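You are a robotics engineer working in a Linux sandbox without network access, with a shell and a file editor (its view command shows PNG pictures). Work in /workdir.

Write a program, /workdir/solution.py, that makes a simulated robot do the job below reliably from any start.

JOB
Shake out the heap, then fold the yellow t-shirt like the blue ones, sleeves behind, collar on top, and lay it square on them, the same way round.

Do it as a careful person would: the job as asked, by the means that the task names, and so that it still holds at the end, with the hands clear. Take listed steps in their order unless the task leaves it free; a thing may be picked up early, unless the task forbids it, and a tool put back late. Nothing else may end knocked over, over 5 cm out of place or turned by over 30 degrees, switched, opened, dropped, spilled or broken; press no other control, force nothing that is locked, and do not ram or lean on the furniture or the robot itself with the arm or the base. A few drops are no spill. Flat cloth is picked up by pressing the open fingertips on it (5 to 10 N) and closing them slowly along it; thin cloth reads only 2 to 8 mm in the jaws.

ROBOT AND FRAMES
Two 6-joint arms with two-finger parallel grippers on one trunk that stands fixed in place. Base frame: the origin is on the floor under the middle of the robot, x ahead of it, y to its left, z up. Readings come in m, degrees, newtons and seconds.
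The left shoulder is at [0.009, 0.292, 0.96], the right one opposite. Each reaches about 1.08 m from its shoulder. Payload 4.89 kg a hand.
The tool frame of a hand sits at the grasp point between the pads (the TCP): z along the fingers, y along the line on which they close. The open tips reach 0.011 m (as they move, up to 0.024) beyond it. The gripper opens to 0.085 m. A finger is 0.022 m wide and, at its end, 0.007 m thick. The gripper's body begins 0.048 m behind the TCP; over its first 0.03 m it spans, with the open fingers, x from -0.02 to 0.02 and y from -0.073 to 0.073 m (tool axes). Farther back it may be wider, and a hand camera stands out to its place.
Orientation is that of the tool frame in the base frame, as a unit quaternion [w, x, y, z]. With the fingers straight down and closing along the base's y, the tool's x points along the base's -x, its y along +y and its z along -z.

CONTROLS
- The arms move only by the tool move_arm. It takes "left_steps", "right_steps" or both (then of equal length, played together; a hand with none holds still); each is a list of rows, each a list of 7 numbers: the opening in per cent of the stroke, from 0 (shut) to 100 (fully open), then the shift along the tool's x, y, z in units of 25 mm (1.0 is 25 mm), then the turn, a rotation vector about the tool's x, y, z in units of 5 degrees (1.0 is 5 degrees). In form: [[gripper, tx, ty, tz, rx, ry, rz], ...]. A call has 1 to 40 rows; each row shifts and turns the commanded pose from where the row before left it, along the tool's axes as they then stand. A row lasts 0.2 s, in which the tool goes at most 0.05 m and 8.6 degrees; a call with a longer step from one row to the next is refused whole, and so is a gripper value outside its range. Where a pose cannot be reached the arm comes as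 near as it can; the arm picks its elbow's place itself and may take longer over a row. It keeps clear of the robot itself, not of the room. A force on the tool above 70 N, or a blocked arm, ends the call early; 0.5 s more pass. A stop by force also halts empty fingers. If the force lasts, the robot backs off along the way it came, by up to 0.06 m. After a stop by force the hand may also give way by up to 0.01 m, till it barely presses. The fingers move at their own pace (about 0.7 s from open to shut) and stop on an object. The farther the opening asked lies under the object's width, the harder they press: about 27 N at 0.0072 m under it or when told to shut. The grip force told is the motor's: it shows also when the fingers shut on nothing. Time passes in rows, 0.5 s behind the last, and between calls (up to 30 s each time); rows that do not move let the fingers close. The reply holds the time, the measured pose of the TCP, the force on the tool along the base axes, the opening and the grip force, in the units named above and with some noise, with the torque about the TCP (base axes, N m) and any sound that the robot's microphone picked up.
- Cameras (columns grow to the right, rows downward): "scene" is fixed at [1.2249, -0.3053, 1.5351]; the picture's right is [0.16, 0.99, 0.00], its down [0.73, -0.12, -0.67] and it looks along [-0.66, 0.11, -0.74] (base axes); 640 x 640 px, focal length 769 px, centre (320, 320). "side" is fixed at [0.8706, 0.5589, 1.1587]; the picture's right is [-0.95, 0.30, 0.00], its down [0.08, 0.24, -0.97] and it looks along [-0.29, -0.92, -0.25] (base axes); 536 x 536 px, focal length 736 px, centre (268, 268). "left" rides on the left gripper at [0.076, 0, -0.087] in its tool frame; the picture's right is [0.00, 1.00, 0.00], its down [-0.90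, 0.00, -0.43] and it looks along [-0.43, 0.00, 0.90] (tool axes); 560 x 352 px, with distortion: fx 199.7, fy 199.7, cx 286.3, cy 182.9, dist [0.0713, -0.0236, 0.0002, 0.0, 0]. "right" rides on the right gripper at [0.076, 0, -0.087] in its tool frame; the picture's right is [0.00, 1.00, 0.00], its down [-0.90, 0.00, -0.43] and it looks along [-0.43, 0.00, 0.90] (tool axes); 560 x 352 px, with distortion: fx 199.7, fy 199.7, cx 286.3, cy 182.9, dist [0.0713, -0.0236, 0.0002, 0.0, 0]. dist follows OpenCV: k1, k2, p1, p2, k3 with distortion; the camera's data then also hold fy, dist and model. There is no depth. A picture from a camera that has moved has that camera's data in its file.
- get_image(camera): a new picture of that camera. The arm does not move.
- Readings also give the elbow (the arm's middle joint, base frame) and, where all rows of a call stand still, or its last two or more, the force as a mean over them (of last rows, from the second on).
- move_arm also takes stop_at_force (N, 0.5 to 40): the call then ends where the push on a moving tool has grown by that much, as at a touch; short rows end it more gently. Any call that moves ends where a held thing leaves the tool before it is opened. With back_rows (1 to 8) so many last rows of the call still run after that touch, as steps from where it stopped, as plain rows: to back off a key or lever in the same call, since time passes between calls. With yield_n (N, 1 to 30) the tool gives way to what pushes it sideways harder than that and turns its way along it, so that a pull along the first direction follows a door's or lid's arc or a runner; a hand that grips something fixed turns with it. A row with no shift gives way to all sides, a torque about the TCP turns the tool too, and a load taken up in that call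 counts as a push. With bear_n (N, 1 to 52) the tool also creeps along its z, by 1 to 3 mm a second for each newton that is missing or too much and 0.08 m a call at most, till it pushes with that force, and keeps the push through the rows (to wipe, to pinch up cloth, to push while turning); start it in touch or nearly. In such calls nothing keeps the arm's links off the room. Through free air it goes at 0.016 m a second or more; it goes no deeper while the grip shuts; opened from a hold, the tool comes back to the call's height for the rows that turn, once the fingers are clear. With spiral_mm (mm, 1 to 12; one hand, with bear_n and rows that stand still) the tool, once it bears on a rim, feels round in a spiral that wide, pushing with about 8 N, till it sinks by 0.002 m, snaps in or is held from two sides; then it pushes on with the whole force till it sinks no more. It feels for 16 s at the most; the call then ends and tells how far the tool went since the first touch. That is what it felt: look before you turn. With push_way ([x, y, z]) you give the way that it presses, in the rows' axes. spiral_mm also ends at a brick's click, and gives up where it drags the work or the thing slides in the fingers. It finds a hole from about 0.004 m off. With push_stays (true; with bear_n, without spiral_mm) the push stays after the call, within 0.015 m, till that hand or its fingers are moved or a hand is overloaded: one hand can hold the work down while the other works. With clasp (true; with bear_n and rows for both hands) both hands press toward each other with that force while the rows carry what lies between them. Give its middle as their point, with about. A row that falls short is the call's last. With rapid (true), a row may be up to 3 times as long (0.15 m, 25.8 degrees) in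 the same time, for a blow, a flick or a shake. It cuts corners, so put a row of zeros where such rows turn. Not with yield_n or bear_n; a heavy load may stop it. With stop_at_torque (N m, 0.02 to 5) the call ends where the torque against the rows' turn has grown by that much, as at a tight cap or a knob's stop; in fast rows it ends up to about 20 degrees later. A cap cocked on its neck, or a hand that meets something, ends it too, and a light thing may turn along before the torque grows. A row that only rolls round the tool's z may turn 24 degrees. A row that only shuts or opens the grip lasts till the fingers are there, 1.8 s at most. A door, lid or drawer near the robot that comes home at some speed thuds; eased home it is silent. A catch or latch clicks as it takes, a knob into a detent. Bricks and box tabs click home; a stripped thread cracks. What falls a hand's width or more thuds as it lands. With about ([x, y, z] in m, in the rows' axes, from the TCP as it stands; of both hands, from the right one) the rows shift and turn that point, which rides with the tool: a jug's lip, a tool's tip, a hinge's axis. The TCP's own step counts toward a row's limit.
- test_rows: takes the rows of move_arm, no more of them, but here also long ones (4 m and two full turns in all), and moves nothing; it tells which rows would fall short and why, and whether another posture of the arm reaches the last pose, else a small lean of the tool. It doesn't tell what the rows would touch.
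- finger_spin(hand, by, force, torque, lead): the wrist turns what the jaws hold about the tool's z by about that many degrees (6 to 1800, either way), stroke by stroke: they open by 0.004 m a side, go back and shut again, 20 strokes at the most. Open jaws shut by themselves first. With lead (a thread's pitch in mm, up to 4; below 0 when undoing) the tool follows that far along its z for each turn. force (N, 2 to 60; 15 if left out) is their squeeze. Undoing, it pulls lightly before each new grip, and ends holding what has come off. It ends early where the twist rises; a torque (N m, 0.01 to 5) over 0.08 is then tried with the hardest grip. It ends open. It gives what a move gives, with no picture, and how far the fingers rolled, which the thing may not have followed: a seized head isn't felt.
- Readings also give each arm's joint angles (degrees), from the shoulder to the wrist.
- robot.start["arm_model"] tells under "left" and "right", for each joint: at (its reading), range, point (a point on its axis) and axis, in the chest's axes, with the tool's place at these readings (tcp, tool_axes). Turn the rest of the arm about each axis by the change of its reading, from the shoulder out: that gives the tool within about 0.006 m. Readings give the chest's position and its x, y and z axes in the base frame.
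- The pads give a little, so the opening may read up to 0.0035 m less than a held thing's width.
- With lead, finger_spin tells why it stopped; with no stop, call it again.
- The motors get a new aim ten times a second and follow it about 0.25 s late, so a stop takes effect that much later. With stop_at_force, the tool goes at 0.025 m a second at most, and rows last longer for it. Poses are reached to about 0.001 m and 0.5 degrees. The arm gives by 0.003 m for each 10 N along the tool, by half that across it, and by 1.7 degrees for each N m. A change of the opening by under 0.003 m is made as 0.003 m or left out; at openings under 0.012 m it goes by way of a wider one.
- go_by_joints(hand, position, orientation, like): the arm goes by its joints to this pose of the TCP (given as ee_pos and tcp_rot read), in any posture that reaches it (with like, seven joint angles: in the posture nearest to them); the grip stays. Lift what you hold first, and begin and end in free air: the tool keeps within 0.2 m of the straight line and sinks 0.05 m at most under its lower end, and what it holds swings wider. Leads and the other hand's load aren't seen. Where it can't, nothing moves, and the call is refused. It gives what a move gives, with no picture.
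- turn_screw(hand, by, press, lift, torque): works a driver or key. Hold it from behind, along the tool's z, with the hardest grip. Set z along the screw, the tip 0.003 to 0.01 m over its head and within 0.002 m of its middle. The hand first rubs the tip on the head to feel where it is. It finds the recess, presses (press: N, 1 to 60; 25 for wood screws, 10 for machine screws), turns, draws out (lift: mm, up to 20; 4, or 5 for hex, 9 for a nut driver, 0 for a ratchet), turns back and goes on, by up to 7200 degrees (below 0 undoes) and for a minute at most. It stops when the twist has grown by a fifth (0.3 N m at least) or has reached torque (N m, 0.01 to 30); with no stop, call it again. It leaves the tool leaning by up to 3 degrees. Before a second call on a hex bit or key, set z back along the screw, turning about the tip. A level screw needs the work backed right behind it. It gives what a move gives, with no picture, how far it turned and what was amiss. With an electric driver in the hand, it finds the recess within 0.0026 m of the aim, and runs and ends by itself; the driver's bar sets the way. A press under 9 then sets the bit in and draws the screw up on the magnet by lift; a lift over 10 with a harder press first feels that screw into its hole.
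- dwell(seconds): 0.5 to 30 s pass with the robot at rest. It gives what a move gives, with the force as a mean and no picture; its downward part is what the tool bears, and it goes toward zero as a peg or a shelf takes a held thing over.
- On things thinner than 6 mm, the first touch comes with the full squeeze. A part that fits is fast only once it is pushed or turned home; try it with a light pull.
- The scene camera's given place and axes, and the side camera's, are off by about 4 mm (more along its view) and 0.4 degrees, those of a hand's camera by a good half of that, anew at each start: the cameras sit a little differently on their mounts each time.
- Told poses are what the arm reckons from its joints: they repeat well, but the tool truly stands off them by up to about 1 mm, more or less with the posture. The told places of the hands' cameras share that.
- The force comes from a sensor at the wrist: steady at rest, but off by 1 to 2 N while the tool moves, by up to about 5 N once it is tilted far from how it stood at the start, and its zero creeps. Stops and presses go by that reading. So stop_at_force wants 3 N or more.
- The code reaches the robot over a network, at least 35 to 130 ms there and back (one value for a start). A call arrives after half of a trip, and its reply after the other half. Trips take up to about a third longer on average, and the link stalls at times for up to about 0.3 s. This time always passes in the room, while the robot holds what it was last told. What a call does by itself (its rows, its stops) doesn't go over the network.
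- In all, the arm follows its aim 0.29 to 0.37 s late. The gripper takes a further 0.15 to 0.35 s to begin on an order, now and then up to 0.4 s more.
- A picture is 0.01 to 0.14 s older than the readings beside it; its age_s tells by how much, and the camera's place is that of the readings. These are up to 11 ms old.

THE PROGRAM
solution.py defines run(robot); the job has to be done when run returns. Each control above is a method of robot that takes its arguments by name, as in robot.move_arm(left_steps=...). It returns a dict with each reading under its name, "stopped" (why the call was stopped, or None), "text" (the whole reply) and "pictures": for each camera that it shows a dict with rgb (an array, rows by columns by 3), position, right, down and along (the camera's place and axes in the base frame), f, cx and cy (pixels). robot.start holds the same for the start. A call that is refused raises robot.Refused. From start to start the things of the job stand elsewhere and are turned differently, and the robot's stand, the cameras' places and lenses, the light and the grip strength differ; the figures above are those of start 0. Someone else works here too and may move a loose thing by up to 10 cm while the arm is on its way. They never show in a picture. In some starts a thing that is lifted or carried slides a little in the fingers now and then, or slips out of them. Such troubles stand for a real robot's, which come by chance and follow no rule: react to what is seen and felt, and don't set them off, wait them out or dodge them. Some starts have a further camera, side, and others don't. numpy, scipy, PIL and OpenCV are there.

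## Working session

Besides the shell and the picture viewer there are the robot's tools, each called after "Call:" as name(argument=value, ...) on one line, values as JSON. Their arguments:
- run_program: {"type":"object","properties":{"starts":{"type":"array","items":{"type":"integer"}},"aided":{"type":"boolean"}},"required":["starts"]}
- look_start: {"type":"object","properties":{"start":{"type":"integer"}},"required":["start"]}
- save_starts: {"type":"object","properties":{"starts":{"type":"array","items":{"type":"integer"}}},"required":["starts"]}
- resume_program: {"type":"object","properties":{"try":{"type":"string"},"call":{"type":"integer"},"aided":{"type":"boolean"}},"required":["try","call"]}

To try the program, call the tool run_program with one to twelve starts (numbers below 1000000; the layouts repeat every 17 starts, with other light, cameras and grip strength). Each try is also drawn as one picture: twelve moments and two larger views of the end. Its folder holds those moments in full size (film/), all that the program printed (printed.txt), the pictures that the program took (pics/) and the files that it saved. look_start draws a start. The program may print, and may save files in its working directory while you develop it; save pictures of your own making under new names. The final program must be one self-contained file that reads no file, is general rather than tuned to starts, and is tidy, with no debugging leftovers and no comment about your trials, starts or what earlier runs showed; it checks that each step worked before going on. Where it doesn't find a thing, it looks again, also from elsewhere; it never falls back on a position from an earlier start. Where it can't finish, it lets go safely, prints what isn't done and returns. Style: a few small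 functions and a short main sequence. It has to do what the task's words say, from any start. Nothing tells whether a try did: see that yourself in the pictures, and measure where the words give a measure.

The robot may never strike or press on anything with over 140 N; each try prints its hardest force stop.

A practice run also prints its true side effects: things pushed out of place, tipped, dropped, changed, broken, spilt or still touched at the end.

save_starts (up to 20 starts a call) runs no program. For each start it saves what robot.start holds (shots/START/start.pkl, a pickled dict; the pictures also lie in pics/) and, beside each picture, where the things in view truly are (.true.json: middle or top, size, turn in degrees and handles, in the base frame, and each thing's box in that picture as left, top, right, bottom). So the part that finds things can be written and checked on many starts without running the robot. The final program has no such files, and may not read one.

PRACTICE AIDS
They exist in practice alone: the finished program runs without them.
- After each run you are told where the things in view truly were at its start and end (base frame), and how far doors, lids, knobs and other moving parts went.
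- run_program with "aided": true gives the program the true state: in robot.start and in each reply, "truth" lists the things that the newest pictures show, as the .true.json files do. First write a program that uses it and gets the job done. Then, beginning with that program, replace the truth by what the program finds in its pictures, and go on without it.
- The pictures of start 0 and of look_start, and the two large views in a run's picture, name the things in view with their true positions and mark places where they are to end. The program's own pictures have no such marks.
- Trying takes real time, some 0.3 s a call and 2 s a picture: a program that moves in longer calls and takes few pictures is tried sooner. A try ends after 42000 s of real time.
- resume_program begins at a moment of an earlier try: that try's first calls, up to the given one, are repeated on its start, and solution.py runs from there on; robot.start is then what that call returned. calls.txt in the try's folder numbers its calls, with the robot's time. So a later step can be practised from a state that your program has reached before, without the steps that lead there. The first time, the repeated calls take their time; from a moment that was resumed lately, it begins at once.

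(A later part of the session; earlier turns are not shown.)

```bash
cd /workdir; ls; ls dev; wc -l dev/*.py
```

```text
dev
pics
runs
shots
solution.py
start0
build.sh
core.py
devlog.py
exp1.py
exp2.py
exp3.py
job.py
kin.py
lib0.py
mock.py
mock2.py
skills.py
util.py
variants.py
vision.py
  229 dev/core.py
   25 dev/devlog.py
   21 dev/exp1.py
   56 dev/exp2.py
   34 dev/exp3.py
  132 dev/job.py
   28 dev/kin.py
  107 dev/lib0.py
   31 dev/mock.py
   62 dev/mock2.py
   91 dev/skills.py
   43 dev/util.py
   15 dev/variants.py
  147 dev/vision.py
 1021 total
```

```bash
cd /workdir/dev; cat core.py vision.py
```

```text
"""Shake out the yellow t-shirt, fold it like the blue ones and lay it on them."""
import cv2
import numpy as np
from scipy.spatial.transform import Rotation

HANDS = ("left", "right")
SHOULDER = {"left": np.array([0.06, 0.42, 0.96]), "right": np.array([0.06, -0.42, 0.96])}
PARK = {"left": (0.45, 0.80, 1.10), "right": (0.45, -0.35, 1.10)}
UP = np.array([0.0, 0.0, 1.0])
STROKE = 0.085          # widest opening of the jaws
TIP = 0.024             # from the TCP to the ends of the shut fingers
TABLE = 0.739           # height of the table top
HAND_BALLS = np.array([(0, 0, -0.19, 0.048), (0, 0, -0.145, 0.047), (0, 0, -0.1, 0.042), (0, 0.038, -0.055, 0.024),
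                       (0, -0.038, -0.055, 0.024), (0, 0, -0.02, 0.018), (0.081, 0, -0.098, 0.026)])
LEANS = np.array([(a, b) for a in range(-60, 61, 6) for b in range(-60, 61, 6) if np.hypot(a, b) <= 60], float)


class Trouble(Exception):
    """A step did not work out."""


# ---------------------------------------------------------------- geometry

def unit(v):
    return v / np.maximum(np.linalg.norm(v, axis=-1, keepdims=True), 1e-9)


def heading(v):
    return np.degrees(np.arctan2(v[1], v[0]))


def toward(degrees):
    return np.stack([np.cos(np.radians(degrees)), np.sin(np.radians(degrees))], -1)


def left_of(v):
    return np.array([-v[1], v[0]])


def wrap(degrees, period=360.0):
    return (degrees + period / 2) % period - period / 2


def above(xy, height):
    return np.array([xy[0], xy[1], TABLE + height])


def tool_axes(yaw, lean):
    """Fingers down, turned by yaw, with their tips swung by lean (degrees toward x and y)."""
    yaw, lean = np.atleast_1d(yaw), np.atleast_2d(lean)
    turn = Rotation.from_rotvec(yaw[:, None] * UP, degrees=True)
    swing = Rotation.from_rotvec(np.c_[lean[:, 1], -lean[:, 0], 0 * lean[:, 0]], degrees=True)
    return (swing * turn).as_matrix() @ np.diag([-1.0, 1.0, -1.0])


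def yaw_and_lean(axes):
    z = axes[:, 2]
    lean = unit(z[:2]) * np.degrees(np.arccos(np.clip(-z[2], -1, 1)))
    return heading(-(tool_axes(0.0, lean)[0] @ np.diag([-1.0, 1.0, -1.0])).T @ axes[:, 0]), lean


# ---------------------------------------------------------------- arms

def arm_shape(hand, tip, yaw, lean):
    """Balls (x, y, z, radius) that enclose the arm in each given posture, and how far each is from the arm's limits."""
    axes = tool_axes(yaw, lean)
    side, base, z = (1 if hand == "left" else -1), SHOULDER[hand], axes[:, :, 2]
    tcp = tip - TIP * z
    wrist = tcp - 0.242 * z
    radius = np.linalg.norm((wrist - base)[:, :2], axis=1)
    swing = heading((wrist - base).T) + side * np.degrees(np.arcsin(np.minimum(1, 0.134 / radius)))
    inward = side * np.cross(np.c_[toward(swing), 0 * swing], UP)
    knuckle = wrist - 0.1 * unit(side * np.cross(inward, z))
    fore = knuckle - 0.134 * inward
    span = np.linalg.norm(fore - base, axis=1, keepdims=True)
    way = (fore - base) / span
    along = np.minimum((span ** 2 + 0.425 ** 2 - 0.392 ** 2) / (2 * span), 0.425)
    elbow = base + along * way + np.sqrt(0.425 ** 2 - along ** 2) * side * np.cross(inward, way)
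    links = [(base + 0.07 * inward, base + 0.15 * inward, 2, 0.065), (base + 0.138 * inward, elbow + 0.138 * inward, 7, 0.06),
             (elbow, fore, 6, 0.05), (fore, knuckle, 3, 0.05), (1.4 * knuckle - 0.4 * wrist, wrist, 3, 0.05)]
    balls = [np.c_[a + t * (b - a), 0 * swing + size] for a, b, count, size in links for t in np.linspace(0, 1, count)]
    balls += [np.c_[tcp + axes @ ball[:3], 0 * swing + ball[3]] for ball in HAND_BALLS]
    roll = np.abs(wrap(heading(-axes[:, :, 0].T) - swing))
    return np.stack(balls, 1), np.minimum.reduce([0.811 - span[:, 0], radius - 0.28, (160 - roll) / 500])


def clearance(balls, blocks):
    """How far the balls stay from the table and from blocks (middle, direction, half sizes, top)."""
    gap = balls[..., 2] - TABLE
    for middle, along, half, top in blocks:
        beside = np.maximum(np.abs((balls[..., :2] - middle) @ np.c_[along, left_of(along)]) - half, 0)
        gap = np.minimum(gap, np.hypot(np.linalg.norm(beside, axis=-1), np.maximum(balls[..., 2] - top, 0)))
    return (gap - balls[..., 3]).min(-1) - 0.004


def best_postures(options, blocks):
    """The cheapest pair of postures that the arms reach clear of each other, and whether there is such a pair.

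    options[hand] holds arrays of equal length under at, yaw, lean and cost."""
    balls, cost = {}, {}
    for hand, option in options.items():
        balls[hand], slack = arm_shape(hand, option["at"], option["yaw"], option["lean"])
        slack = np.minimum(slack, clearance(balls[hand], blocks))
        cost[hand] = option["cost"] + np.where(slack < 0, 1e6 - 1e7 * slack, 0)
    total = cost["left"][:, None] + cost["right"]
    best, best_cost = None, np.inf
    for chunk in np.split(np.argsort(total, axis=None)[:4000], [1, 30, 200, 600, 1200, 2000, 3000]):
        if len(chunk) == 0 or total.flat[chunk[0]] >= best_cost:
            break
        i, j = np.unravel_index(chunk, total.shape)
        a, b = balls["left"][i][:, :, None], balls["right"][j][:, None]
        gap = (np.linalg.norm(a[..., :3] - b[..., :3], axis=-1) - a[..., 3] - b[..., 3]).min((1, 2)) - 0.02
        costs = total[i, j] + np.where(gap < 0, 1e6 - 1e7 * gap, 0)
        if costs.min() < best_cost:
            best, best_cost = dict(left=i[costs.argmin()], right=j[costs.argmin()]), costs.min()
    return {h: {key: options[h][key][k] for key in ("at", "yaw", "lean")} for h, k in best.items()}, best_cost < 1e6


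def lean_options(pose, others=LEANS[:0]):
    leans = np.vstack([pose["lean"], others])
    count = len(leans)
    return dict(at=np.tile(pose["at"], (count, 1)), yaw=np.full(count, pose["yaw"]), lean=leans, cost=((leans - pose["lean"]) ** 2).sum(1))


def with_reachable_leans(poses, free, blocks):
    """The poses, with the hands named in free leaned as little off their wish as reach and clearance allow."""
    for others in (LEANS[:0], LEANS):
        found, feasible = best_postures({h: lean_options(poses[h], others if h in free else LEANS[:0]) for h in HANDS}, blocks)
        if feasible:
            break
    if not feasible: log("   infeasible", {h: np.round(poses[h]["at"], 3) for h in HANDS})  # DEV
    return {hand: dict(poses[hand], lean=found[hand]["lean"]) for hand in HANDS}


def blend(a, b, t):
    return {h: {key: a[h][key] + t * (b[h][key] - a[h][key]) for key in a[h]} for h in HANDS}


def tcp_pose(pose):
    axes = tool_axes(pose["yaw"], pose["lean"])[0]
    return pose["at"] - TIP * axes[:, 2], axes


def row_between(a, b):
    (p, r), (q, s) = tcp_pose(a), tcp_pose(b)
    turn = Rotation.from_matrix(r.T @ s).as_rotvec(degrees=True)
    return [float(v) for v in (np.clip(100 * b["grip"] / STROKE, 0, 100), *(r.T @ (q - p) / 0.025), *(turn / 5))]


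def rows_needed(a, b, step, turn):
    rows = np.array([row_between(a[h], b[h]) for h in HANDS])
    most = max(np.linalg.norm(rows[:, 1:4], axis=1).max() * 0.025 / step, np.linalg.norm(rows[:, 4:], axis=1).max() * 5 / turn)
    return max(1, int(np.ceil(most)))


class Arms:
    """Both arms. A pose holds at (the fingertips' place), yaw, lean and grip (the opening)."""

    def __init__(self, robot):
        self.robot, self.reply, self.blocks = robot, robot.start, []
        self.pose = {h: dict(self.measured(h), grip=min(STROKE, robot.start[h + "_width"])) for h in HANDS}

    def measured(self, hand):
        axes = Rotation.from_quat(np.roll(self.reply[hand + "_tcp_rot"], -1)).as_matrix()
        yaw, lean = yaw_and_lean(axes)
        return dict(at=self.reply[hand + "_ee_pos"] + TIP * axes[:, 2], yaw=yaw, lean=lean)

    def at(self, hand):
        return self.pose[hand]["at"].copy()

    def force(self, hand):
        return np.array(self.reply[hand + "_ft_force"])

    def holds(self, hand):
        return 0.0012 < self.reply[hand + "_width"] < 0.035

    def choose(self, options):
        """The best of the options for the hands named there; the other hand counts as parked."""
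        parked = {h: lean_options(dict(at=PARK[h], yaw=0.0, lean=np.zeros(2))) for h in HANDS}
        found, feasible = best_postures({**parked, **options}, self.blocks)
        for hand, pose in found.items():
            outward = heading(pose["at"] - SHOULDER[hand]) + (10 if hand == "left" else -10)
            pose["yaw"] = outward + wrap(pose["yaw"] - outward)
        return found, feasible

    def plan(self, stops, scale):
        """The poses of both hands after each row."""
        path = [self.pose]
        for stop in stops:
            start, free = path[-1], [h for h in HANDS if h in stop and not stop.get("rigid")]
            goal = {h: dict(start[h], **{k: np.array(v, float) for k, v in stop.get(h, {}).items()}) for h in HANDS}
            goal = with_reachable_leans(goal, free, self.blocks)
            if not stop.get("ramp"):
                start = {h: dict(start[h], grip=goal[h]["grip"]) for h in HANDS}
            count = max(stop.get("rows", 1), rows_needed(start, goal, scale * stop.get("step", 0.046), scale * 7.8))
            for k in range(1, count + 1):
                last, pose = path[-1], with_reachable_leans(blend(start, goal, k / count), free, self.blocks)
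                parts = rows_needed(last, pose, scale * 0.049, scale * 8.4)
                path += [blend(last, pose, i / parts) for i in range(1, parts + 1)]
        return path

    def move(self, *stops, **options):
        """Go through the stops: each gives what changes for each hand, and perhaps rows, step, ramp or rigid."""
        path = self.plan(stops, 3 if options.get("rapid") else 1)
        hands = [h for h in HANDS if any(h in stop for stop in stops)]
        for first in range(0, len(path) - 1, 40):
            part = path[first:first + 41]
            rows = {h + "_steps": [row_between(a[h], b[h]) for a, b in zip(part, part[1:])] for h in hands}
            self.reply = self.robot.move_arm(**rows, **options)
            self.pose, astray = dict(part[-1]), False
            for hand in hands:
                wanted, seen = self.pose[hand], self.measured(hand)
                miss = np.linalg.norm(seen["at"] - wanted["at"])
                if miss > 0.002 or "bear_n" in options:
                    self.pose[hand] = dict(wanted, at=seen["at"] - 0.0003 * self.force(hand) * ("bear_n" in options))
                if abs(wrap(seen["yaw"] - wanted["yaw"])) + np.linalg.norm(seen["lean"] - wanted["lean"]) > 2:
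                    self.pose[hand] = dict(self.pose[hand], yaw=wanted["yaw"] + wrap(seen["yaw"] - wanted["yaw"]), lean=seen["lean"])
                astray |= miss > 0.025
            log_move(self, len(part) - 1)  # DEV
            if "stop_at_force" in options and self.reply["stopped"]:
                return
            if astray or self.reply["stopped"]:
                raise Trouble(self.reply["stopped"] or "an arm fell short of its goal")

    def picture(self, camera):
        reply = self.robot.get_image(camera=camera)
        log_picture(reply, camera)  # DEV
        return reply["pictures"][camera]


# ---------------------------------------------------------------- seeing

PILE_HEIGHT = 0.042
CELL = 0.002
CORNER = np.array([0.1, -0.7])
GRID = CORNER + CELL * np.moveaxis(np.mgrid[:500, :1050], 0, -1).astype(np.float32)


def cell_of(xy):
    index = np.rint((np.asarray(xy) - CORNER) / CELL).astype(int)
    return np.clip(index[..., 0], 0, GRID.shape[0] - 1), np.clip(index[..., 1], 0, GRID.shape[1] - 1)


def disc(radius):
    size = 2 * int(round(radius / CELL)) + 1
    return cv2.getStructuringElement(cv2.MORPH_ELLIPSE, (size, size))


def morph(mask, operation, radius):
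    return cv2.morphologyEx(mask.astype(np.uint8), operation, disc(radius)) > 0


def from_above(picture, height):
    """The picture laid on the grid at that height over the table, and where the view is not hidden by the own fingers."""
    offset = np.dstack([GRID, np.full(GRID.shape[:2], TABLE + height)]) - picture["position"]
    x, y, z = (offset @ picture[axis] for axis in ("right", "down", "along"))
    x, y = x / np.maximum(z, 0.01), y / np.maximum(z, 0.01)
    r2 = np.minimum(x * x + y * y, 3.0)
    k1, k2, p1, p2, k3 = picture.get("dist", np.zeros(5))
    gain = 1 + r2 * (k1 + r2 * (k2 + r2 * k3))
    u = picture["f"] * (x * gain + 2 * p1 * x * y + p2 * (r2 + 2 * x * x)) + picture["cx"]
    v = picture.get("fy", picture["f"]) * (y * gain + p1 * (r2 + 2 * y * y) + 2 * p2 * x * y) + picture["cy"]
    rows, columns = picture["rgb"].shape[:2]
    seen = (z > 0.01) & (u > 1) & (u < columns - 2) & (v > 1) & (v < rows - 2)
    if "dist" in picture:
        seen &= (y < 0.12) | ((np.abs(x) < 0.3) & (y < 0.65))
    rgb = cv2.remap(picture["rgb"], u.astype(np.float32), v.astype(np.float32), cv2.INTER_LINEAR)
    return rgb.astype(np.float32), seen


def colours(rgb):
    """Masks of the yellow, red, green and blue cells."""
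    r, g, b = np.moveaxis(rgb, -1, 0)
    top = rgb.max(-1) + 12
    return dict(yellow=((np.minimum(r, g) - b) / top > 0.2) & (r > 0.97 * g) & (g > 0.55 * r),
                red=((r - g) / top > 0.36) & ((r - b) / top > 0.4),
                green=((g - r) / top > 0.15) & ((g - b) / top > 0.2),
                blue=((b - r) / top > 0.38) & (g > r))


def pieces(mask, least):
    """The connected parts of at least that area, filled, the largest first."""
    contours, _ = cv2.findContours(mask.astype(np.uint8), cv2.RETR_EXTERNAL, cv2.CHAIN_APPROX_NONE)
    contours = sorted((c for c in contours if cv2.contourArea(c) * CELL ** 2 > least), key=cv2.contourArea, reverse=True)
    return [cv2.drawContours(np.zeros(mask.shape, np.uint8), [c], 0, 1, -1) > 0 for c in contours]


def shirt_in(picture, height=0.003):
    """The cells that the shirt covers in this picture, those of its print, and the cells that the picture shows."""
    rgb, seen = from_above(picture, height)
    colour = {name: mask & seen for name, mask in colours(rgb).items()}
    cloth = morph(colour["yellow"] | colour["red"] | colour["green"], cv2.MORPH_CLOSE, 0.004)
    shirt = np.zeros_like(seen)
    for piece in pieces(cloth, 0.002):
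        if colour["yellow"][piece].mean() > 0.6 and colour["green"][piece].mean() < 0.08:
            shirt |= piece
    return shirt, shirt & colour["red"], seen


def footprint(pictures, height=0.003):
    """The cells that are shirt in every picture that shows them; high parts, which shift from view to view, drop out."""
    views = [shirt_in(picture, height) for picture in pictures]
    somewhere = np.any([shirt for shirt, _, _ in views], 0)
    found = pieces(somewhere & np.all([shirt | ~seen for shirt, _, seen in views], 0), 0.008)
    return found[0] if found else None


def outline(mask):
    """Points one cell apart round the mask, counter-clockwise."""
    contour = max(cv2.findContours(mask.astype(np.uint8), cv2.RETR_EXTERNAL, cv2.CHAIN_APPROX_NONE)[0], key=len)
    points = CORNER + CELL * contour[:, 0, ::-1]
    if np.sum(points[:, 0] * np.roll(points[:, 1], -1) - points[:, 1] * np.roll(points[:, 0], -1)) < 0:
        points = points[::-1]
    points = sum(np.roll(points, k, 0) for k in (-1, 0, 1)) / 3
    run = np.r_[0, np.cumsum(np.linalg.norm(np.diff(points, axis=0), axis=1))]
    marks = np.arange(0, run[-1], CELL)
    return np.c_[np.interp(marks, run, points[:, 0]), np.interp(marks, run, points[:, 1])]


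def corners_of(mask):
    """The outline's outer corners: place, direction into the cloth, and likeness (0 to 1) to a sewn right angle."""
    points = outline(mask)
    def edge(near, far):
        return unit(np.roll(points, -far, 0) - np.roll(points, -near, 0))
    def turning(near, far):
        return wrap(heading(edge(near, far).T) - heading(edge(-far, -near).T))
    wide, close = turning(3, 15), turning(1, 6)
    sharp = turning(0, 8)
    found = []
    for k in np.flatnonzero((sharp > 40) & np.all([sharp >= np.roll(sharp, s) for s in range(-8, 9)], 0)):
        likeness = np.exp(-((wide[k] - 90) / 30) ** 2 - ((close[k] - 75) / 45) ** 2)
        found.append(dict(at=points[k], inward=unit(edge(3, 15)[k] - edge(-15, -3)[k]), likeness=likeness))
    return found


def cover(mask, origin, along, u, v):
    """The share of a rectangle (ranges u along the direction and v to its left) that the mask covers."""
    a, b = np.meshgrid(np.arange(*u, 0.004), np.arange(*v, 0.004))
    return mask[cell_of(origin + a[..., None] * along + b[..., None] * left_of(along))].mean()


def find_hem(mask):
    """The two corners of a hem that lies out straight, and the direction from it toward the collar; or None."""
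    best, best_score = None, 0.75
    corners = corners_of(mask)
    for a in corners:
        for b in corners:
            width = np.linalg.norm(a["at"] - b["at"])
            if 0.27 < width < 0.345:
                middle, along, half = (a["at"] + b["at"]) / 2, left_of(unit(b["at"] - a["at"])), width / 2
                inside = cover(mask, middle, along, (0.012, 0.07), (0.012 - half, half - 0.01))
                beside = [cover(mask, middle, along, (0, 0.06), (s * (half + 0.028) - 0.01, s * (half + 0.028) + 0.01)) for s in (1, -1)]
                score = inside - cover(mask, middle, along, (-0.045, -0.022), (-half, half)) - np.mean(beside)
                if score > best_score:
                    best, best_score = (a["at"], b["at"], along), score
    return best


def rectangle_of(mask):
    """Middle, direction of the long side, length and width of the smallest rectangle round the mask."""
    middle, size, angle = cv2.minAreaRect(outline(mask).astype(np.float32))
    return np.array(middle), toward(angle if size[0] > size[1] else angle + 90), max(size) + CELL, min(size) + CELL


def pile_in(picture):
    """The pile's middle, direction toward its collar, length and width; None unless the picture shows all of it."""
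    rgb, seen = from_above(picture, PILE_HEIGHT)
    for piece in pieces(morph(colours(rgb)["blue"] & seen, cv2.MORPH_OPEN, 0.004), 0.025):
        middle, along, length, width = rectangle_of(piece)
        if length < 0.3 and piece.sum() * CELL ** 2 > 0.8 * length * width and seen[morph(piece, cv2.MORPH_DILATE, 0.004)].all():
            shade = cv2.GaussianBlur(rgb.mean(-1), (0, 0), 1.2)
            lines = np.hypot(*np.gradient(shade))
            ends = [cover(lines, middle, s * along, (length / 2 - 0.07, length / 2 - 0.03), (-0.05, 0.05)) for s in (1, -1)]
            return dict(middle=middle, along=along if ends[0] > ends[1] else -along, length=length, width=width, ends=ends)
    return None
```

```bash
cd /workdir/dev; cat skills.py job.py devlog.py variants.py build.sh
```

```text
# ---------------------------------------------------------------- what the hands do

def view_options(hand, eye, target):
    """Postures that put the hand's camera at or near eye, with target in the free part of its picture."""
    options = []
    for short in (0.0, 0.04, 0.08, 0.14):
        place = eye + short * unit((SHOULDER[hand] - eye) * [1, 1, 0])
        aim = unit(target - place)
        for yaw in range(-180, 180, 30):
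            lean = unit(aim[:2]) * np.degrees(np.arccos(-aim[2])) - 7 * toward(yaw)
            tip = place - tool_axes(yaw, lean)[0] @ [0.076, 0, -0.087 - TIP]
            options.append((tip, yaw, lean, abs(yaw) + 5000 * short))
    return dict(zip(("at", "yaw", "lean", "cost"), map(np.array, zip(*options))))


def look(arms, target, **eyes):
    """Pictures of a place on the table from the given eyes, one for each hand named; the other hand parks."""
    poses, _ = arms.choose({hand: view_options(hand, eye, above(target, 0)) for hand, eye in eyes.items()})
    arms.move({hand: dict(pose, grip=STROKE) for hand, pose in poses.items()})
    return [arms.picture(hand) for hand in eyes]


def pinch_options(spot):
    """Postures with both fingertips level on the spot, closing along spot["across"] give or take spot["play"]."""
    options = []
    for turn in np.arange(-spot["play"], spot["play"] + 1, 10):
        for yaw in heading(spot["across"]) + turn + np.array([-90, 90]):
            for lean in range(-40, 41, 5):
                swing = lean * toward(yaw)
                edge = np.append(np.sign(lean) * 0.009 * np.cos(np.radians(lean)) * toward(yaw), 0.0095 * abs(np.sin(np.radians(lean))))
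                cost = ((swing - spot.get("lean", 0)) ** 2).sum() + 0.2 * turn ** 2 + 0.2 * abs(wrap(yaw))
                options.append((above(spot["at"], spot["height"]) + edge, wrap(yaw), swing, cost))
    return dict(zip(("at", "yaw", "lean", "cost"), map(np.array, zip(*options))))


def hover(arms, spots, height=0.09):
    """Bring the open fingers over the spots; gives the poses in which they will touch."""
    poses, feasible = arms.choose({hand: pinch_options(spot) for hand, spot in spots.items()})
    if not feasible:
        raise Trouble("the cloth lies out of reach")
    over = {hand: dict(poses[hand], at=poses[hand]["at"] + height * UP, grip=spot["opening"]) for hand, spot in spots.items()}
    idle = {hand: poses[hand] for hand in HANDS if hand not in spots and np.linalg.norm(arms.at(hand) - PARK[hand]) > 0.01}
    arms.move({**over, **idle})
    return {hand: poses[hand] for hand in spots}


def pinch(arms, spots, poses=None):
    """Press the open fingertips on the cloth and shut them slowly along it."""
    poses = poses or hover(arms, spots)
    arms.move({h: dict(p, at=p["at"] + 0.02 * UP) for h, p in poses.items()},
              dict({h: dict(at=p["at"] + 0.001 * UP) for h, p in poses.items()}, rows=2, rigid=True))
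    shut = {h: dict(at=arms.at(h) + np.append(spots[h].get("slide", (0.0005, 0)), 0), grip=0.0) for h in poses}
    arms.move(dict(shut, rows=4, ramp=True, rigid=True), bear_n=V.get("press", 6))
    arms.move(dict({h: dict(at=arms.at(h) + 0.012 * UP) for h in poses}, rigid=True))
    if not all(arms.holds(hand) for hand in poses):
        raise Trouble("the fingers shut on nothing")


def release(arms, hands, opening=0.03):
    """Open the fingers, and draw them back out of the cloth and up."""
    back = {h: arms.at(h) - 0.04 * tool_axes(arms.pose[h]["yaw"], arms.pose[h]["lean"])[0][:, 2] for h in hands}
    arms.move(dict({h: dict(at=arms.at(h) + 0.001 * UP, grip=opening) for h in hands}, rows=3, rigid=True),
              dict({h: dict(at=back[h]) for h in hands}, rows=2),
              {h: dict(at=back[h] + 0.06 * UP) for h in hands})


def abreast(x, y, height, span):
    return {hand: dict(at=above((x, y + side * span / 2), height), lean=(0, 0)) for hand, side in zip(HANDS, (1, -1))}


def span_of(arms):
    return np.linalg.norm(arms.at("left") - arms.at("right"))


def shake(arms, strokes=3):
    high = {h: dict(at=arms.at(h)) for h in HANDS}
    low = {h: dict(at=arms.at(h) - 0.12 * UP) for h in HANDS}
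    arms.move(*[dict(pose, rigid=True) for _ in range(strokes) for pose in (low, low, high, high)], rapid=True)


def stretch(arms, most=0.56):
    """Draw the hands apart till the cloth between them is just taut."""
    x, y, z = (arms.at("left") + arms.at("right")) / 2
    while span_of(arms) < most - 0.01:
        wide = {h: dict(at=p["at"]) for h, p in abreast(x, y, z - TABLE, most).items()}
        arms.move(dict(wide, step=0.01), stop_at_force=3)
        if arms.force("right")[1] - arms.force("left")[1] > 3:
            break
    return span_of(arms) - 0.015


# ---------------------------------------------------------------- the job

def survey(arms):
    pictures = look(arms, (0.6, -0.05), left=above((0.55, 0.3), 0.58), right=above((0.55, -0.15), 0.58))
    pile = next((p for p in map(pile_in, pictures[::-1]) if p), None)
    heap = GRID[footprint(pictures, 0.03)].mean(0)
    return pile, heap


def corner_spot(corner, inset=0.028, opening=0.034):
    return dict(at=corner["at"] + inset * corner["inward"], across=left_of(corner["inward"]), play=90, height=0.003, opening=opening)


def shake_out(arms, heap, lane):
    pictures = look(arms, heap, left=above(heap + (-0.08, 0.13), 0.33), right=above(heap + (-0.03, -0.15), 0.33))
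    corners = corners_of(footprint(pictures))
    pair = max(((a, b) for a in corners for b in corners if a["at"][1] > b["at"][1]),
               key=lambda p: np.linalg.norm(p[0]["at"] - p[1]["at"]) * (0.5 + p[0]["likeness"]) * (0.5 + p[1]["likeness"]))
    log("corners", pair)
    spots = {hand: corner_spot(corner) for hand, corner in zip(HANDS, pair)}
    poses = hover(arms, spots, 0.14)
    arms.picture("left"); arms.picture("right")
    pinch(arms, spots, poses)
    span = span_of(arms) + 0.06
    hang = abreast(0.58, lane, 0.48, span)
    for hand, corner, other in zip(HANDS, pair, (-90, 90)):
        hang[hand]["yaw"] = np.clip(arms.pose[hand]["yaw"] + wrap(other - heading(corner["inward"])), -90, 110)
    arms.move({h: dict(at=arms.at(h) + (-0.04, 0, 0.3)) for h in HANDS}, hang)
    span = stretch(arms)
    arms.move({h: dict(at=p["at"]) for h, p in abreast(0.58, lane, 0.48, span).items()})
    arms.picture("left")
    shake(arms)
    arms.move(abreast(0.66, lane, 0.33, span), abreast(0.3, lane, 0.035, span))
    release(arms, HANDS, 0.05)


def see_shirt(arms, place):
    picture, = look(arms, place, left=above(place + np.array([-0.07, 0]), 0.56))
    return footprint([picture]), picture


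def lay_out(arms, lane):
    mask, _ = see_shirt(arms, np.array([0.45, lane]))
    hem = find_hem(mask)
    log("hem", hem)
    a, b, along = hem
    ends = sorted((a, b), key=lambda p: -p[1])
    spots = {}
    for hand, end, other in zip(HANDS, ends, ends[::-1]):
        spots[hand] = corner_spot(dict(at=end, inward=unit(unit(other - end) + along)), V.get("hem_inset", 0.028))
        if V.get("hem") == "diag": spots[hand]["across"] = left_of(spots[hand]["across"])
        if V.get("hem") == "along": spots[hand]["across"] = along
        if V.get("hem") == "cross": spots[hand]["across"] = left_of(along)
    pinch(arms, spots)
    span = np.linalg.norm(a - b) - 0.05
    turn = wrap(90 - heading(ends[0] - ends[1]))
    hang = abreast(0.27, lane, 0.47, span)
    for hand in HANDS:
        hang[hand]["yaw"] = arms.pose[hand]["yaw"] + turn
    arms.move(abreast(arms.at("left")[0] - 0.08, lane, 0.25, span), hang)
    if V.get("shake2"):
        arms.move(abreast(0.27, lane, 0.56, span)); shake(arms, 2)
    arms.picture("left")
    end = V.get("end", 0.72)
    arms.move(dict(abreast(0.26, lane, 0.42, span), rows=2), dict(abreast(end - 0.06, lane, 0.035, span), step=0.04), dict(abreast(end, lane, 0.012, span), step=0.03))
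    release(arms, HANDS)


def carry_over(arms, moves, tilt, rise=0.5):
    """Swing what the hands hold over to the given places, like turning a page."""
    start = {hand: dict(arms.pose[hand]) for hand in moves}
    stops = []
    for t in np.linspace(0, 1, 7)[1:]:
        stop = dict(step=0.03)
        for hand, goal in moves.items():
            way = goal - start[hand]["at"]
            at = start[hand]["at"] + way * (1 - np.cos(np.pi * t)) / 2 + rise * np.linalg.norm(way) * np.sin(np.pi * t) * UP
            stop[hand] = dict(at=at, lean=(1 - t) * start[hand]["lean"] - t * tilt * unit(way[:2]))
        stops.append(stop)
    arms.move(*stops)


def fold_sides(arms, lane):
    mask, _ = see_shirt(arms, np.array([0.52, lane]))
    a, b, along = find_hem(mask)
    origin, half = (a + b) / 2, np.linalg.norm(a - b) / 2
    for k, side in enumerate((1, -1)):
        out = side * left_of(along)
        var = V["flaps"][k]
        u, v = (GRID[mask] - origin) @ along, (GRID[mask] - origin) @ out
        sleeve = v > half + 0.02
        su, sv = (u[sleeve].mean(), np.percentile(v[sleeve], 60)) if sleeve.sum() > 100 else (0.33, half - 0.01)
        log("side", side, var, "len", u.max(), "sleeve", su, sv, "tip", v.max())
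        inset = 0.013 if var["close"] == "par" else 0.012
        places = dict(S=(su, sv), H=(0.035, half - inset), M=(0.2, half - inset), Q=(0.09, half - inset), P=(0.25, half - inset))
        for group in var["seq"].split("-"):
            spots, goals = {}, {}
            for name in group:
                hand = "left" if len(group) == 1 or (name == "S") == (side == -1) else "right"
                pu, pv = places[name]
                spot = dict(at=origin + pu * along + pv * out, play=0, height=0.003, opening=0.03)
                if var["close"] == "par":
                    spot.update(across=along, lean=-var.get("pre", 0) * out)
                    land = 2 * 0.0915 - pv
                else:
                    spot.update(across=out, slide=-0.013 * out)
                    land = 2 * 0.0915 - (pv - 0.013)
                spots[hand], goals[hand] = spot, above(origin + pu * along + land * out, var.get("drop", 0.015))
            pinch(arms, spots)
            carry_over(arms, goals, var["tilt"], var.get("rise", 0.42))
            release(arms, list(spots))
            see_shirt(arms, np.array([0.52, lane]))


def run(robot):
    setup(robot)  # DEV
    arms = Arms(robot)
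    try:
        pile, heap = survey(arms)
        log("pile", pile, "heap", heap)
        half = np.array([pile["length"], pile["width"]]) / 2
        arms.blocks = [(pile["middle"], pile["along"], half, TABLE + PILE_HEIGHT)]
        lane = max(0.2, pile["middle"][1] + half @ np.abs([pile["along"][1], pile["along"][0]]) + 0.18)
        lane = max(lane, min(0.5, lane + 0.06))
        log("lane", lane)
        shake_out(arms, heap, lane)
        lay_out(arms, lane)
        fold_sides(arms, lane)
    except Trouble as trouble:
        print("trouble", trouble)
        arms.picture("left"); arms.picture("scene")

# ---------------------------------------------------------------- DEV
import time as _time, json as _json
V = {}
_T0 = _time.time()
_LOG = []
def log(*a):
    _LOG.append(" ".join(str(x) for x in a))
    if V.get("echo"): print(_LOG[-1])
    else: open("log.txt", "w").write("\n".join(_LOG) + "\n")
def log_move(arms, n):
    r = arms.reply
    extra = [l for l in r["text"].split("\n") if ("short" in l or "sound" in l or "heard" in l or "left the" in l)]
    log(f"[{_time.time()-_T0:5.0f}s {r['clock']:6.1f}] {n:2d}r", *(f"{h[0]}:{np.round(arms.measured(h)['at'],3).tolist()} y{arms.pose[h]['yaw']:.0f} l{np.round(arms.pose[h]['lean']).astype(int).tolist()} w{1000*r[h+'_width']:.1f} F{r[h+'_ft_force']}" for h in HANDS), r["stopped"] or "", *extra)
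def log_picture(r, cam):
    for t in r.get("truth", []):
        if "yellow" in t["name"]: log("   truth", cam, {k: v for k, v in t.items() if k not in ("name", "box")}); break
    else: log("   pic", cam)
def setup(robot):
    np.set_printoptions(precision=3, suppress=True)
    key = tuple(np.round(robot.start["left_ee_pos"][:2], 2))
    s = min(SIGN, key=lambda k: np.linalg.norm(np.array(SIGN[k]) - robot.start["left_ee_pos"][:2]))
    V.update(VARIANTS.get(s, {}))
    log("layout", s, V)
SIGN = {0:(0.5544,0.0778),1:(0.5102,0.2322),2:(0.6504,0.2972),3:(0.5465,0.1252),4:(0.5397,0.1503),5:(0.5306,0.1812),6:(0.6447,0.352),7:(0.5521,0.0964),8:(0.5938,0.4006),9:(0.5279,0.1879),10:(0.6365,0.1334),11:(0.5311,0.1792),12:(0.5865,0.2935),13:(0.5302,0.1823),14:(0.5795,0.2581),15:(0.6367,0.1787),16:(0.4794,0.3541)}
def F(seq, close, tilt, **k): return dict(seq=seq, close=close, tilt=tilt, **k)
VARIANTS = {
 0: dict(flaps=[F("SH","par",40), F("SH","perp",40)]),
 7: dict(flaps=[F("SH","perp",0), F("SH","par",0)], hem="diag", shake2=1),
 1: dict(flaps=[F("S-H","par",40), F("S-H","perp",40)], hem="along"),
 2: dict(flaps=[F("H-S","par",40), F("H-S","perp",40)], hem="cross"),
 4: dict(flaps=[F("P-Q","par",45, pre=30), F("P-Q","perp",45)], shake2=1),
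 5: dict(flaps=[F("S-Q","perp",0), F("S-Q","par",0)], hem="diag"),
 8: dict(flaps=[F("M-S","perp",45), F("M-S","par",45, pre=30)], hem="along", shake2=1),
 9: dict(flaps=[F("S-Q","par",50, pre=30), F("S-Q","perp",50)], hem="cross", shake2=1),
 10: dict(flaps=[F("Q-S","perp",45), F("Q-S","par",45, pre=30)], hem="diag"),
 12: dict(flaps=[F("S-H","perp",45, rise=0.5), F("S-H","par",45, rise=0.5)]),
 15: dict(flaps=[F("SQ","par",30, rise=0.5), F("SQ","perp",30, rise=0.5)], hem="cross"),
 16: dict(flaps=[F("S-Q","par",40, rise=0.3), F("S-Q","perp",40, rise=0.3)], end=0.70),
}
cd /workdir/dev; cat core.py vision.py skills.py job.py devlog.py variants.py > ../solution.py
```

```bash
cd /workdir/dev; cat mock2.py util.py
```

```text
"""offline dry run with flat decals for the cloth"""
import pickle, json, sys, time, numpy as np, cv2
from scipy.spatial.transform import Rotation as Rot
class Refused(Exception): pass
HALF=np.array([(0,.16),(.28,.16),(.25,.21),(.335,.245),(.40,.15),(.43,.06),(.415,0)])
FLAT=np.vstack([HALF,HALF[-2::-1]*[1,-1]])
FLOP=np.array([(0,.16),(.22,.16),(.24,.22),(.29,.22),(.29,-.22),(.24,-.22),(.22,-.16),(0,-.16)])
class Mock:
    Refused=Refused
    def __init__(s,n,mod):
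        s.start=pickle.load(open(f'/workdir/shots/{n}/start.pkl','rb')); s.mod=mod
        seen={}
        for c in ['scene','left','right','side']:
            for th in json.load(open(f'/workdir/shots/{n}/pics/000_{c}.true.json'))['things']: seen[(th['name'],tuple(th['centre']))]=th
        s.th=list(seen.values()); s.r=dict(s.start); s.r['pictures']={}
        y=s.th[0]; c=np.array(y['centre'][:2]); oc=np.array(y['own_corners'])[:,:2]
        d=(oc[2]-oc[3])/np.linalg.norm(oc[2]-oc[3]); n_=np.array([-d[1],d[0]]); A=oc[2]+.025*d; B=oc[3]-.025*d
        s.poly=np.array([A,A-.06*d+.06*n_,A-.1*d+.09*n_,B+.1*d+.09*n_,B+.06*d+.06*n_,B,B+.06*d-.06*n_,B+.1*d-.09*n_,A-.1*d-.09*n_,A-.06*d-.06*n_]); s.releases=0
        s.pile=[t for t in s.th if 'blue' in t['name']][0]; s.collar=None
    def move_arm(s,left_steps=None,right_steps=None,rapid=False,**kw):
        r=dict(s.r); r['stopped']=None; rel=False
        for h,rows in (('left',left_steps),('right',right_steps)):
            if not rows: continue
            assert len(rows)<=40
            p=np.array(r[h+'_ee_pos']); R=Rot.from_quat(np.roll(r[h+'_tcp_rot'],-1)).as_matrix()
            if 'stop_at_force' in kw: rows=rows[:max(1,len(rows)-7)]; r['stopped']='force'
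            r[h+'_ft_force']=[0,(-3 if h=='left' else 3)*('stop_at_force' in kw),0]
            for i,row in enumerate(rows):
                k=3 if rapid else 1
                assert np.linalg.norm(row[1:4])<=2*k and np.linalg.norm(row[4:])*5<=8.6*k and 0<=row[0]<=100,row
                p=p+R@np.array(row[1:4])*0.025; R=R@Rot.from_rotvec(np.array(row[4:])*5,degrees=True).as_matrix()
            if r[h+'_width']<0.005 and rows[-1][0]>10: rel=True
            r[h+'_width']=max(0.004,rows[-1][0]*0.00085)
            r[h+'_ee_pos']=p.tolist(); r[h+'_tcp_rot']=np.roll(Rot.from_matrix(R).as_quat(),1).tolist(); n=len(rows)
        if rel: s.released((np.array(s.r['left_ee_pos'])+s.r['right_ee_pos'])[:2]/2)
        r['clock']+=0.2*n+0.6; s.r=r; return r
    def released(s,m):
        s.releases+=1
        if s.releases==1: s.poly=FLOP*[-1,1]+m+[0.29,0]
        if s.releases==2: s.origin=m+[0.025,0]; s.poly=FLAT*[-1,1]+s.origin
        if s.releases>2 and 'mock_release' in s.mod: s.mod['mock_release'](s)
    def get_image(s,camera):
        if camera not in('left','right'): return dict(s.r,pictures={camera:s.start['pictures'][camera]})
        p=np.array(s.r[camera+'_ee_pos']); R=Rot.from_quat(np.roll(s.r[camera+'_tcp_rot'],-1)).as_matrix()
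        pic=dict(s.start['pictures'][camera],position=p+R@[.076,0,-.087],right=R@[0,1,0],down=R@[-.9023,0,-.4311],along=R@[-.4311,0,.9023])
        im=np.full((352,560,3),(130,150,155),np.uint8)
        from util import project
        def draw(poly,z,col):
            pts=np.vstack([np.linspace(a,b,20) for a,b in zip(poly,np.roll(poly,-1,0))])
            u,v=project(pic,np.c_[pts,np.full(len(pts),z)])
            ok=u>-9e3
            if ok.sum()>2: cv2.fillPoly(im,[np.rint(np.c_[u,v][ok]*16).astype(np.int32)],col,cv2.LINE_AA,4)
        a=np.radians(s.pile['yaw']+90); M=np.array([[np.cos(a),np.sin(a)],[-np.sin(a),np.cos(a)]])
        draw(np.array([(-.115,-.095),(.115,-.095),(.115,.095),(-.115,.095)])@M+s.pile['centre'][:2],.782,(60,125,185))
        draw(np.array([(.06,-.04),(.07,-.04),(.07,.04),(.06,.04)])@M+s.pile['centre'][:2],.782,(40,95,150))
        draw(s.poly,getattr(s,'z',.742),(220,170,50)); pic['rgb']=im
        return dict(s.r,pictures={camera:pic})
if __name__=='__main__':
    for n in sys.argv[1:]:
        mod={}; exec(open('/workdir/solution.py').read(),mod)
        if 'V' in mod: mod['V']['echo']=True
        t=time.time(); m=Mock(int(n),mod); print('START',n); mod['run'](m); print('END clock',round(m.r['clock']),'cpu',round(time.time()-t,1))
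import numpy as np, cv2, json, pickle
from PIL import Image
def project(pic, P):
    P=np.asarray(P,float); d=P-np.asarray(pic['position'])
    x=d@np.asarray(pic['right']); y=d@np.asarray(pic['down']); z=d@np.asarray(pic['along'])
    zz=np.maximum(z,1e-3); a=x/zz; b=y/zz
    ok=z>0.02
    if 'dist' in pic:
        k1,k2,p1,p2,k3=pic['dist']; r2=a*a+b*b
        ok&=r2<3.0
        g=1+k1*r2+k2*r2**2+k3*r2**3
        a,b=a*g+2*p1*a*b+p2*(r2+2*a*a), b*g+p1*(r2+2*b*b)+2*p2*a*b
    u=pic['f']*a+pic['cx']; v=pic.get('fy',pic['f'])*b+pic['cy']
    return np.where(ok,u,-1e4),np.where(ok,v,-1e4)
def top(pic,z=0.74,x0=0.1,x1=1.15,y0=-0.6,y1=1.2,res=0.002):
    # image: up = +x, left = +y
    xs=np.arange(x1,x0,-res); ys=np.arange(y1,y0,-res)
    X,Y=np.meshgrid(xs,ys,indexing='ij')
    u,v=project(pic,np.stack([X,Y,np.full_like(X,z)],-1))
    return cv2.remap(pic['rgb'],u.astype(np.float32),v.astype(np.float32),cv2.INTER_LINEAR)
def grid(im,x0=0.1,x1=1.15,y0=-0.6,y1=1.2,res=0.002,step=0.1):
    im=im.copy()
    for x in np.arange(np.ceil(x0/step)*step,x1,step):
        r=int(round((x1-x)/res)); 
        cv2.putText(im,f'{x:.2f}',(2,r),0,0.35,(255,0,0),1)
        for y in np.arange(np.ceil(y0/step)*step,y1,step):
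            c=int(round((y1-y)/res)); cv2.drawMarker(im,(c,r),(255,0,0),cv2.MARKER_CROSS,5,1)
    for y in np.arange(np.ceil(y0/step)*step,y1,step):
        c=int(round((y1-y)/res)); cv2.putText(im,f'{y:.1f}',(c-8,10),0,0.35,(255,0,0),1)
    return im
def load(path):
    p=json.load(open(path.replace('.png','.json')))
    p={k:(np.array(v) if isinstance(v,list) else v) for k,v in p.items()}
    p['rgb']=np.array(Image.open(path).convert('RGB')); return p
def montage(ims,cols,path,scale=1):
    h=max(i.shape[0] for i in ims); w=max(i.shape[1] for i in ims)
    rows=(len(ims)+cols-1)//cols
    M=np.zeros((rows*h,cols*w,3),np.uint8)
    for k,i in enumerate(ims):
        if i.ndim==2: i=np.dstack([i]*3)
        M[k//cols*h:k//cols*h+i.shape[0],k%cols*w:k%cols*w+i.shape[1]]=i
    if scale!=1: M=cv2.resize(M,None,fx=scale,fy=scale,interpolation=cv2.INTER_AREA if scale<1 else cv2.INTER_CUBIC)
    Image.fromarray(M).save(path)
```

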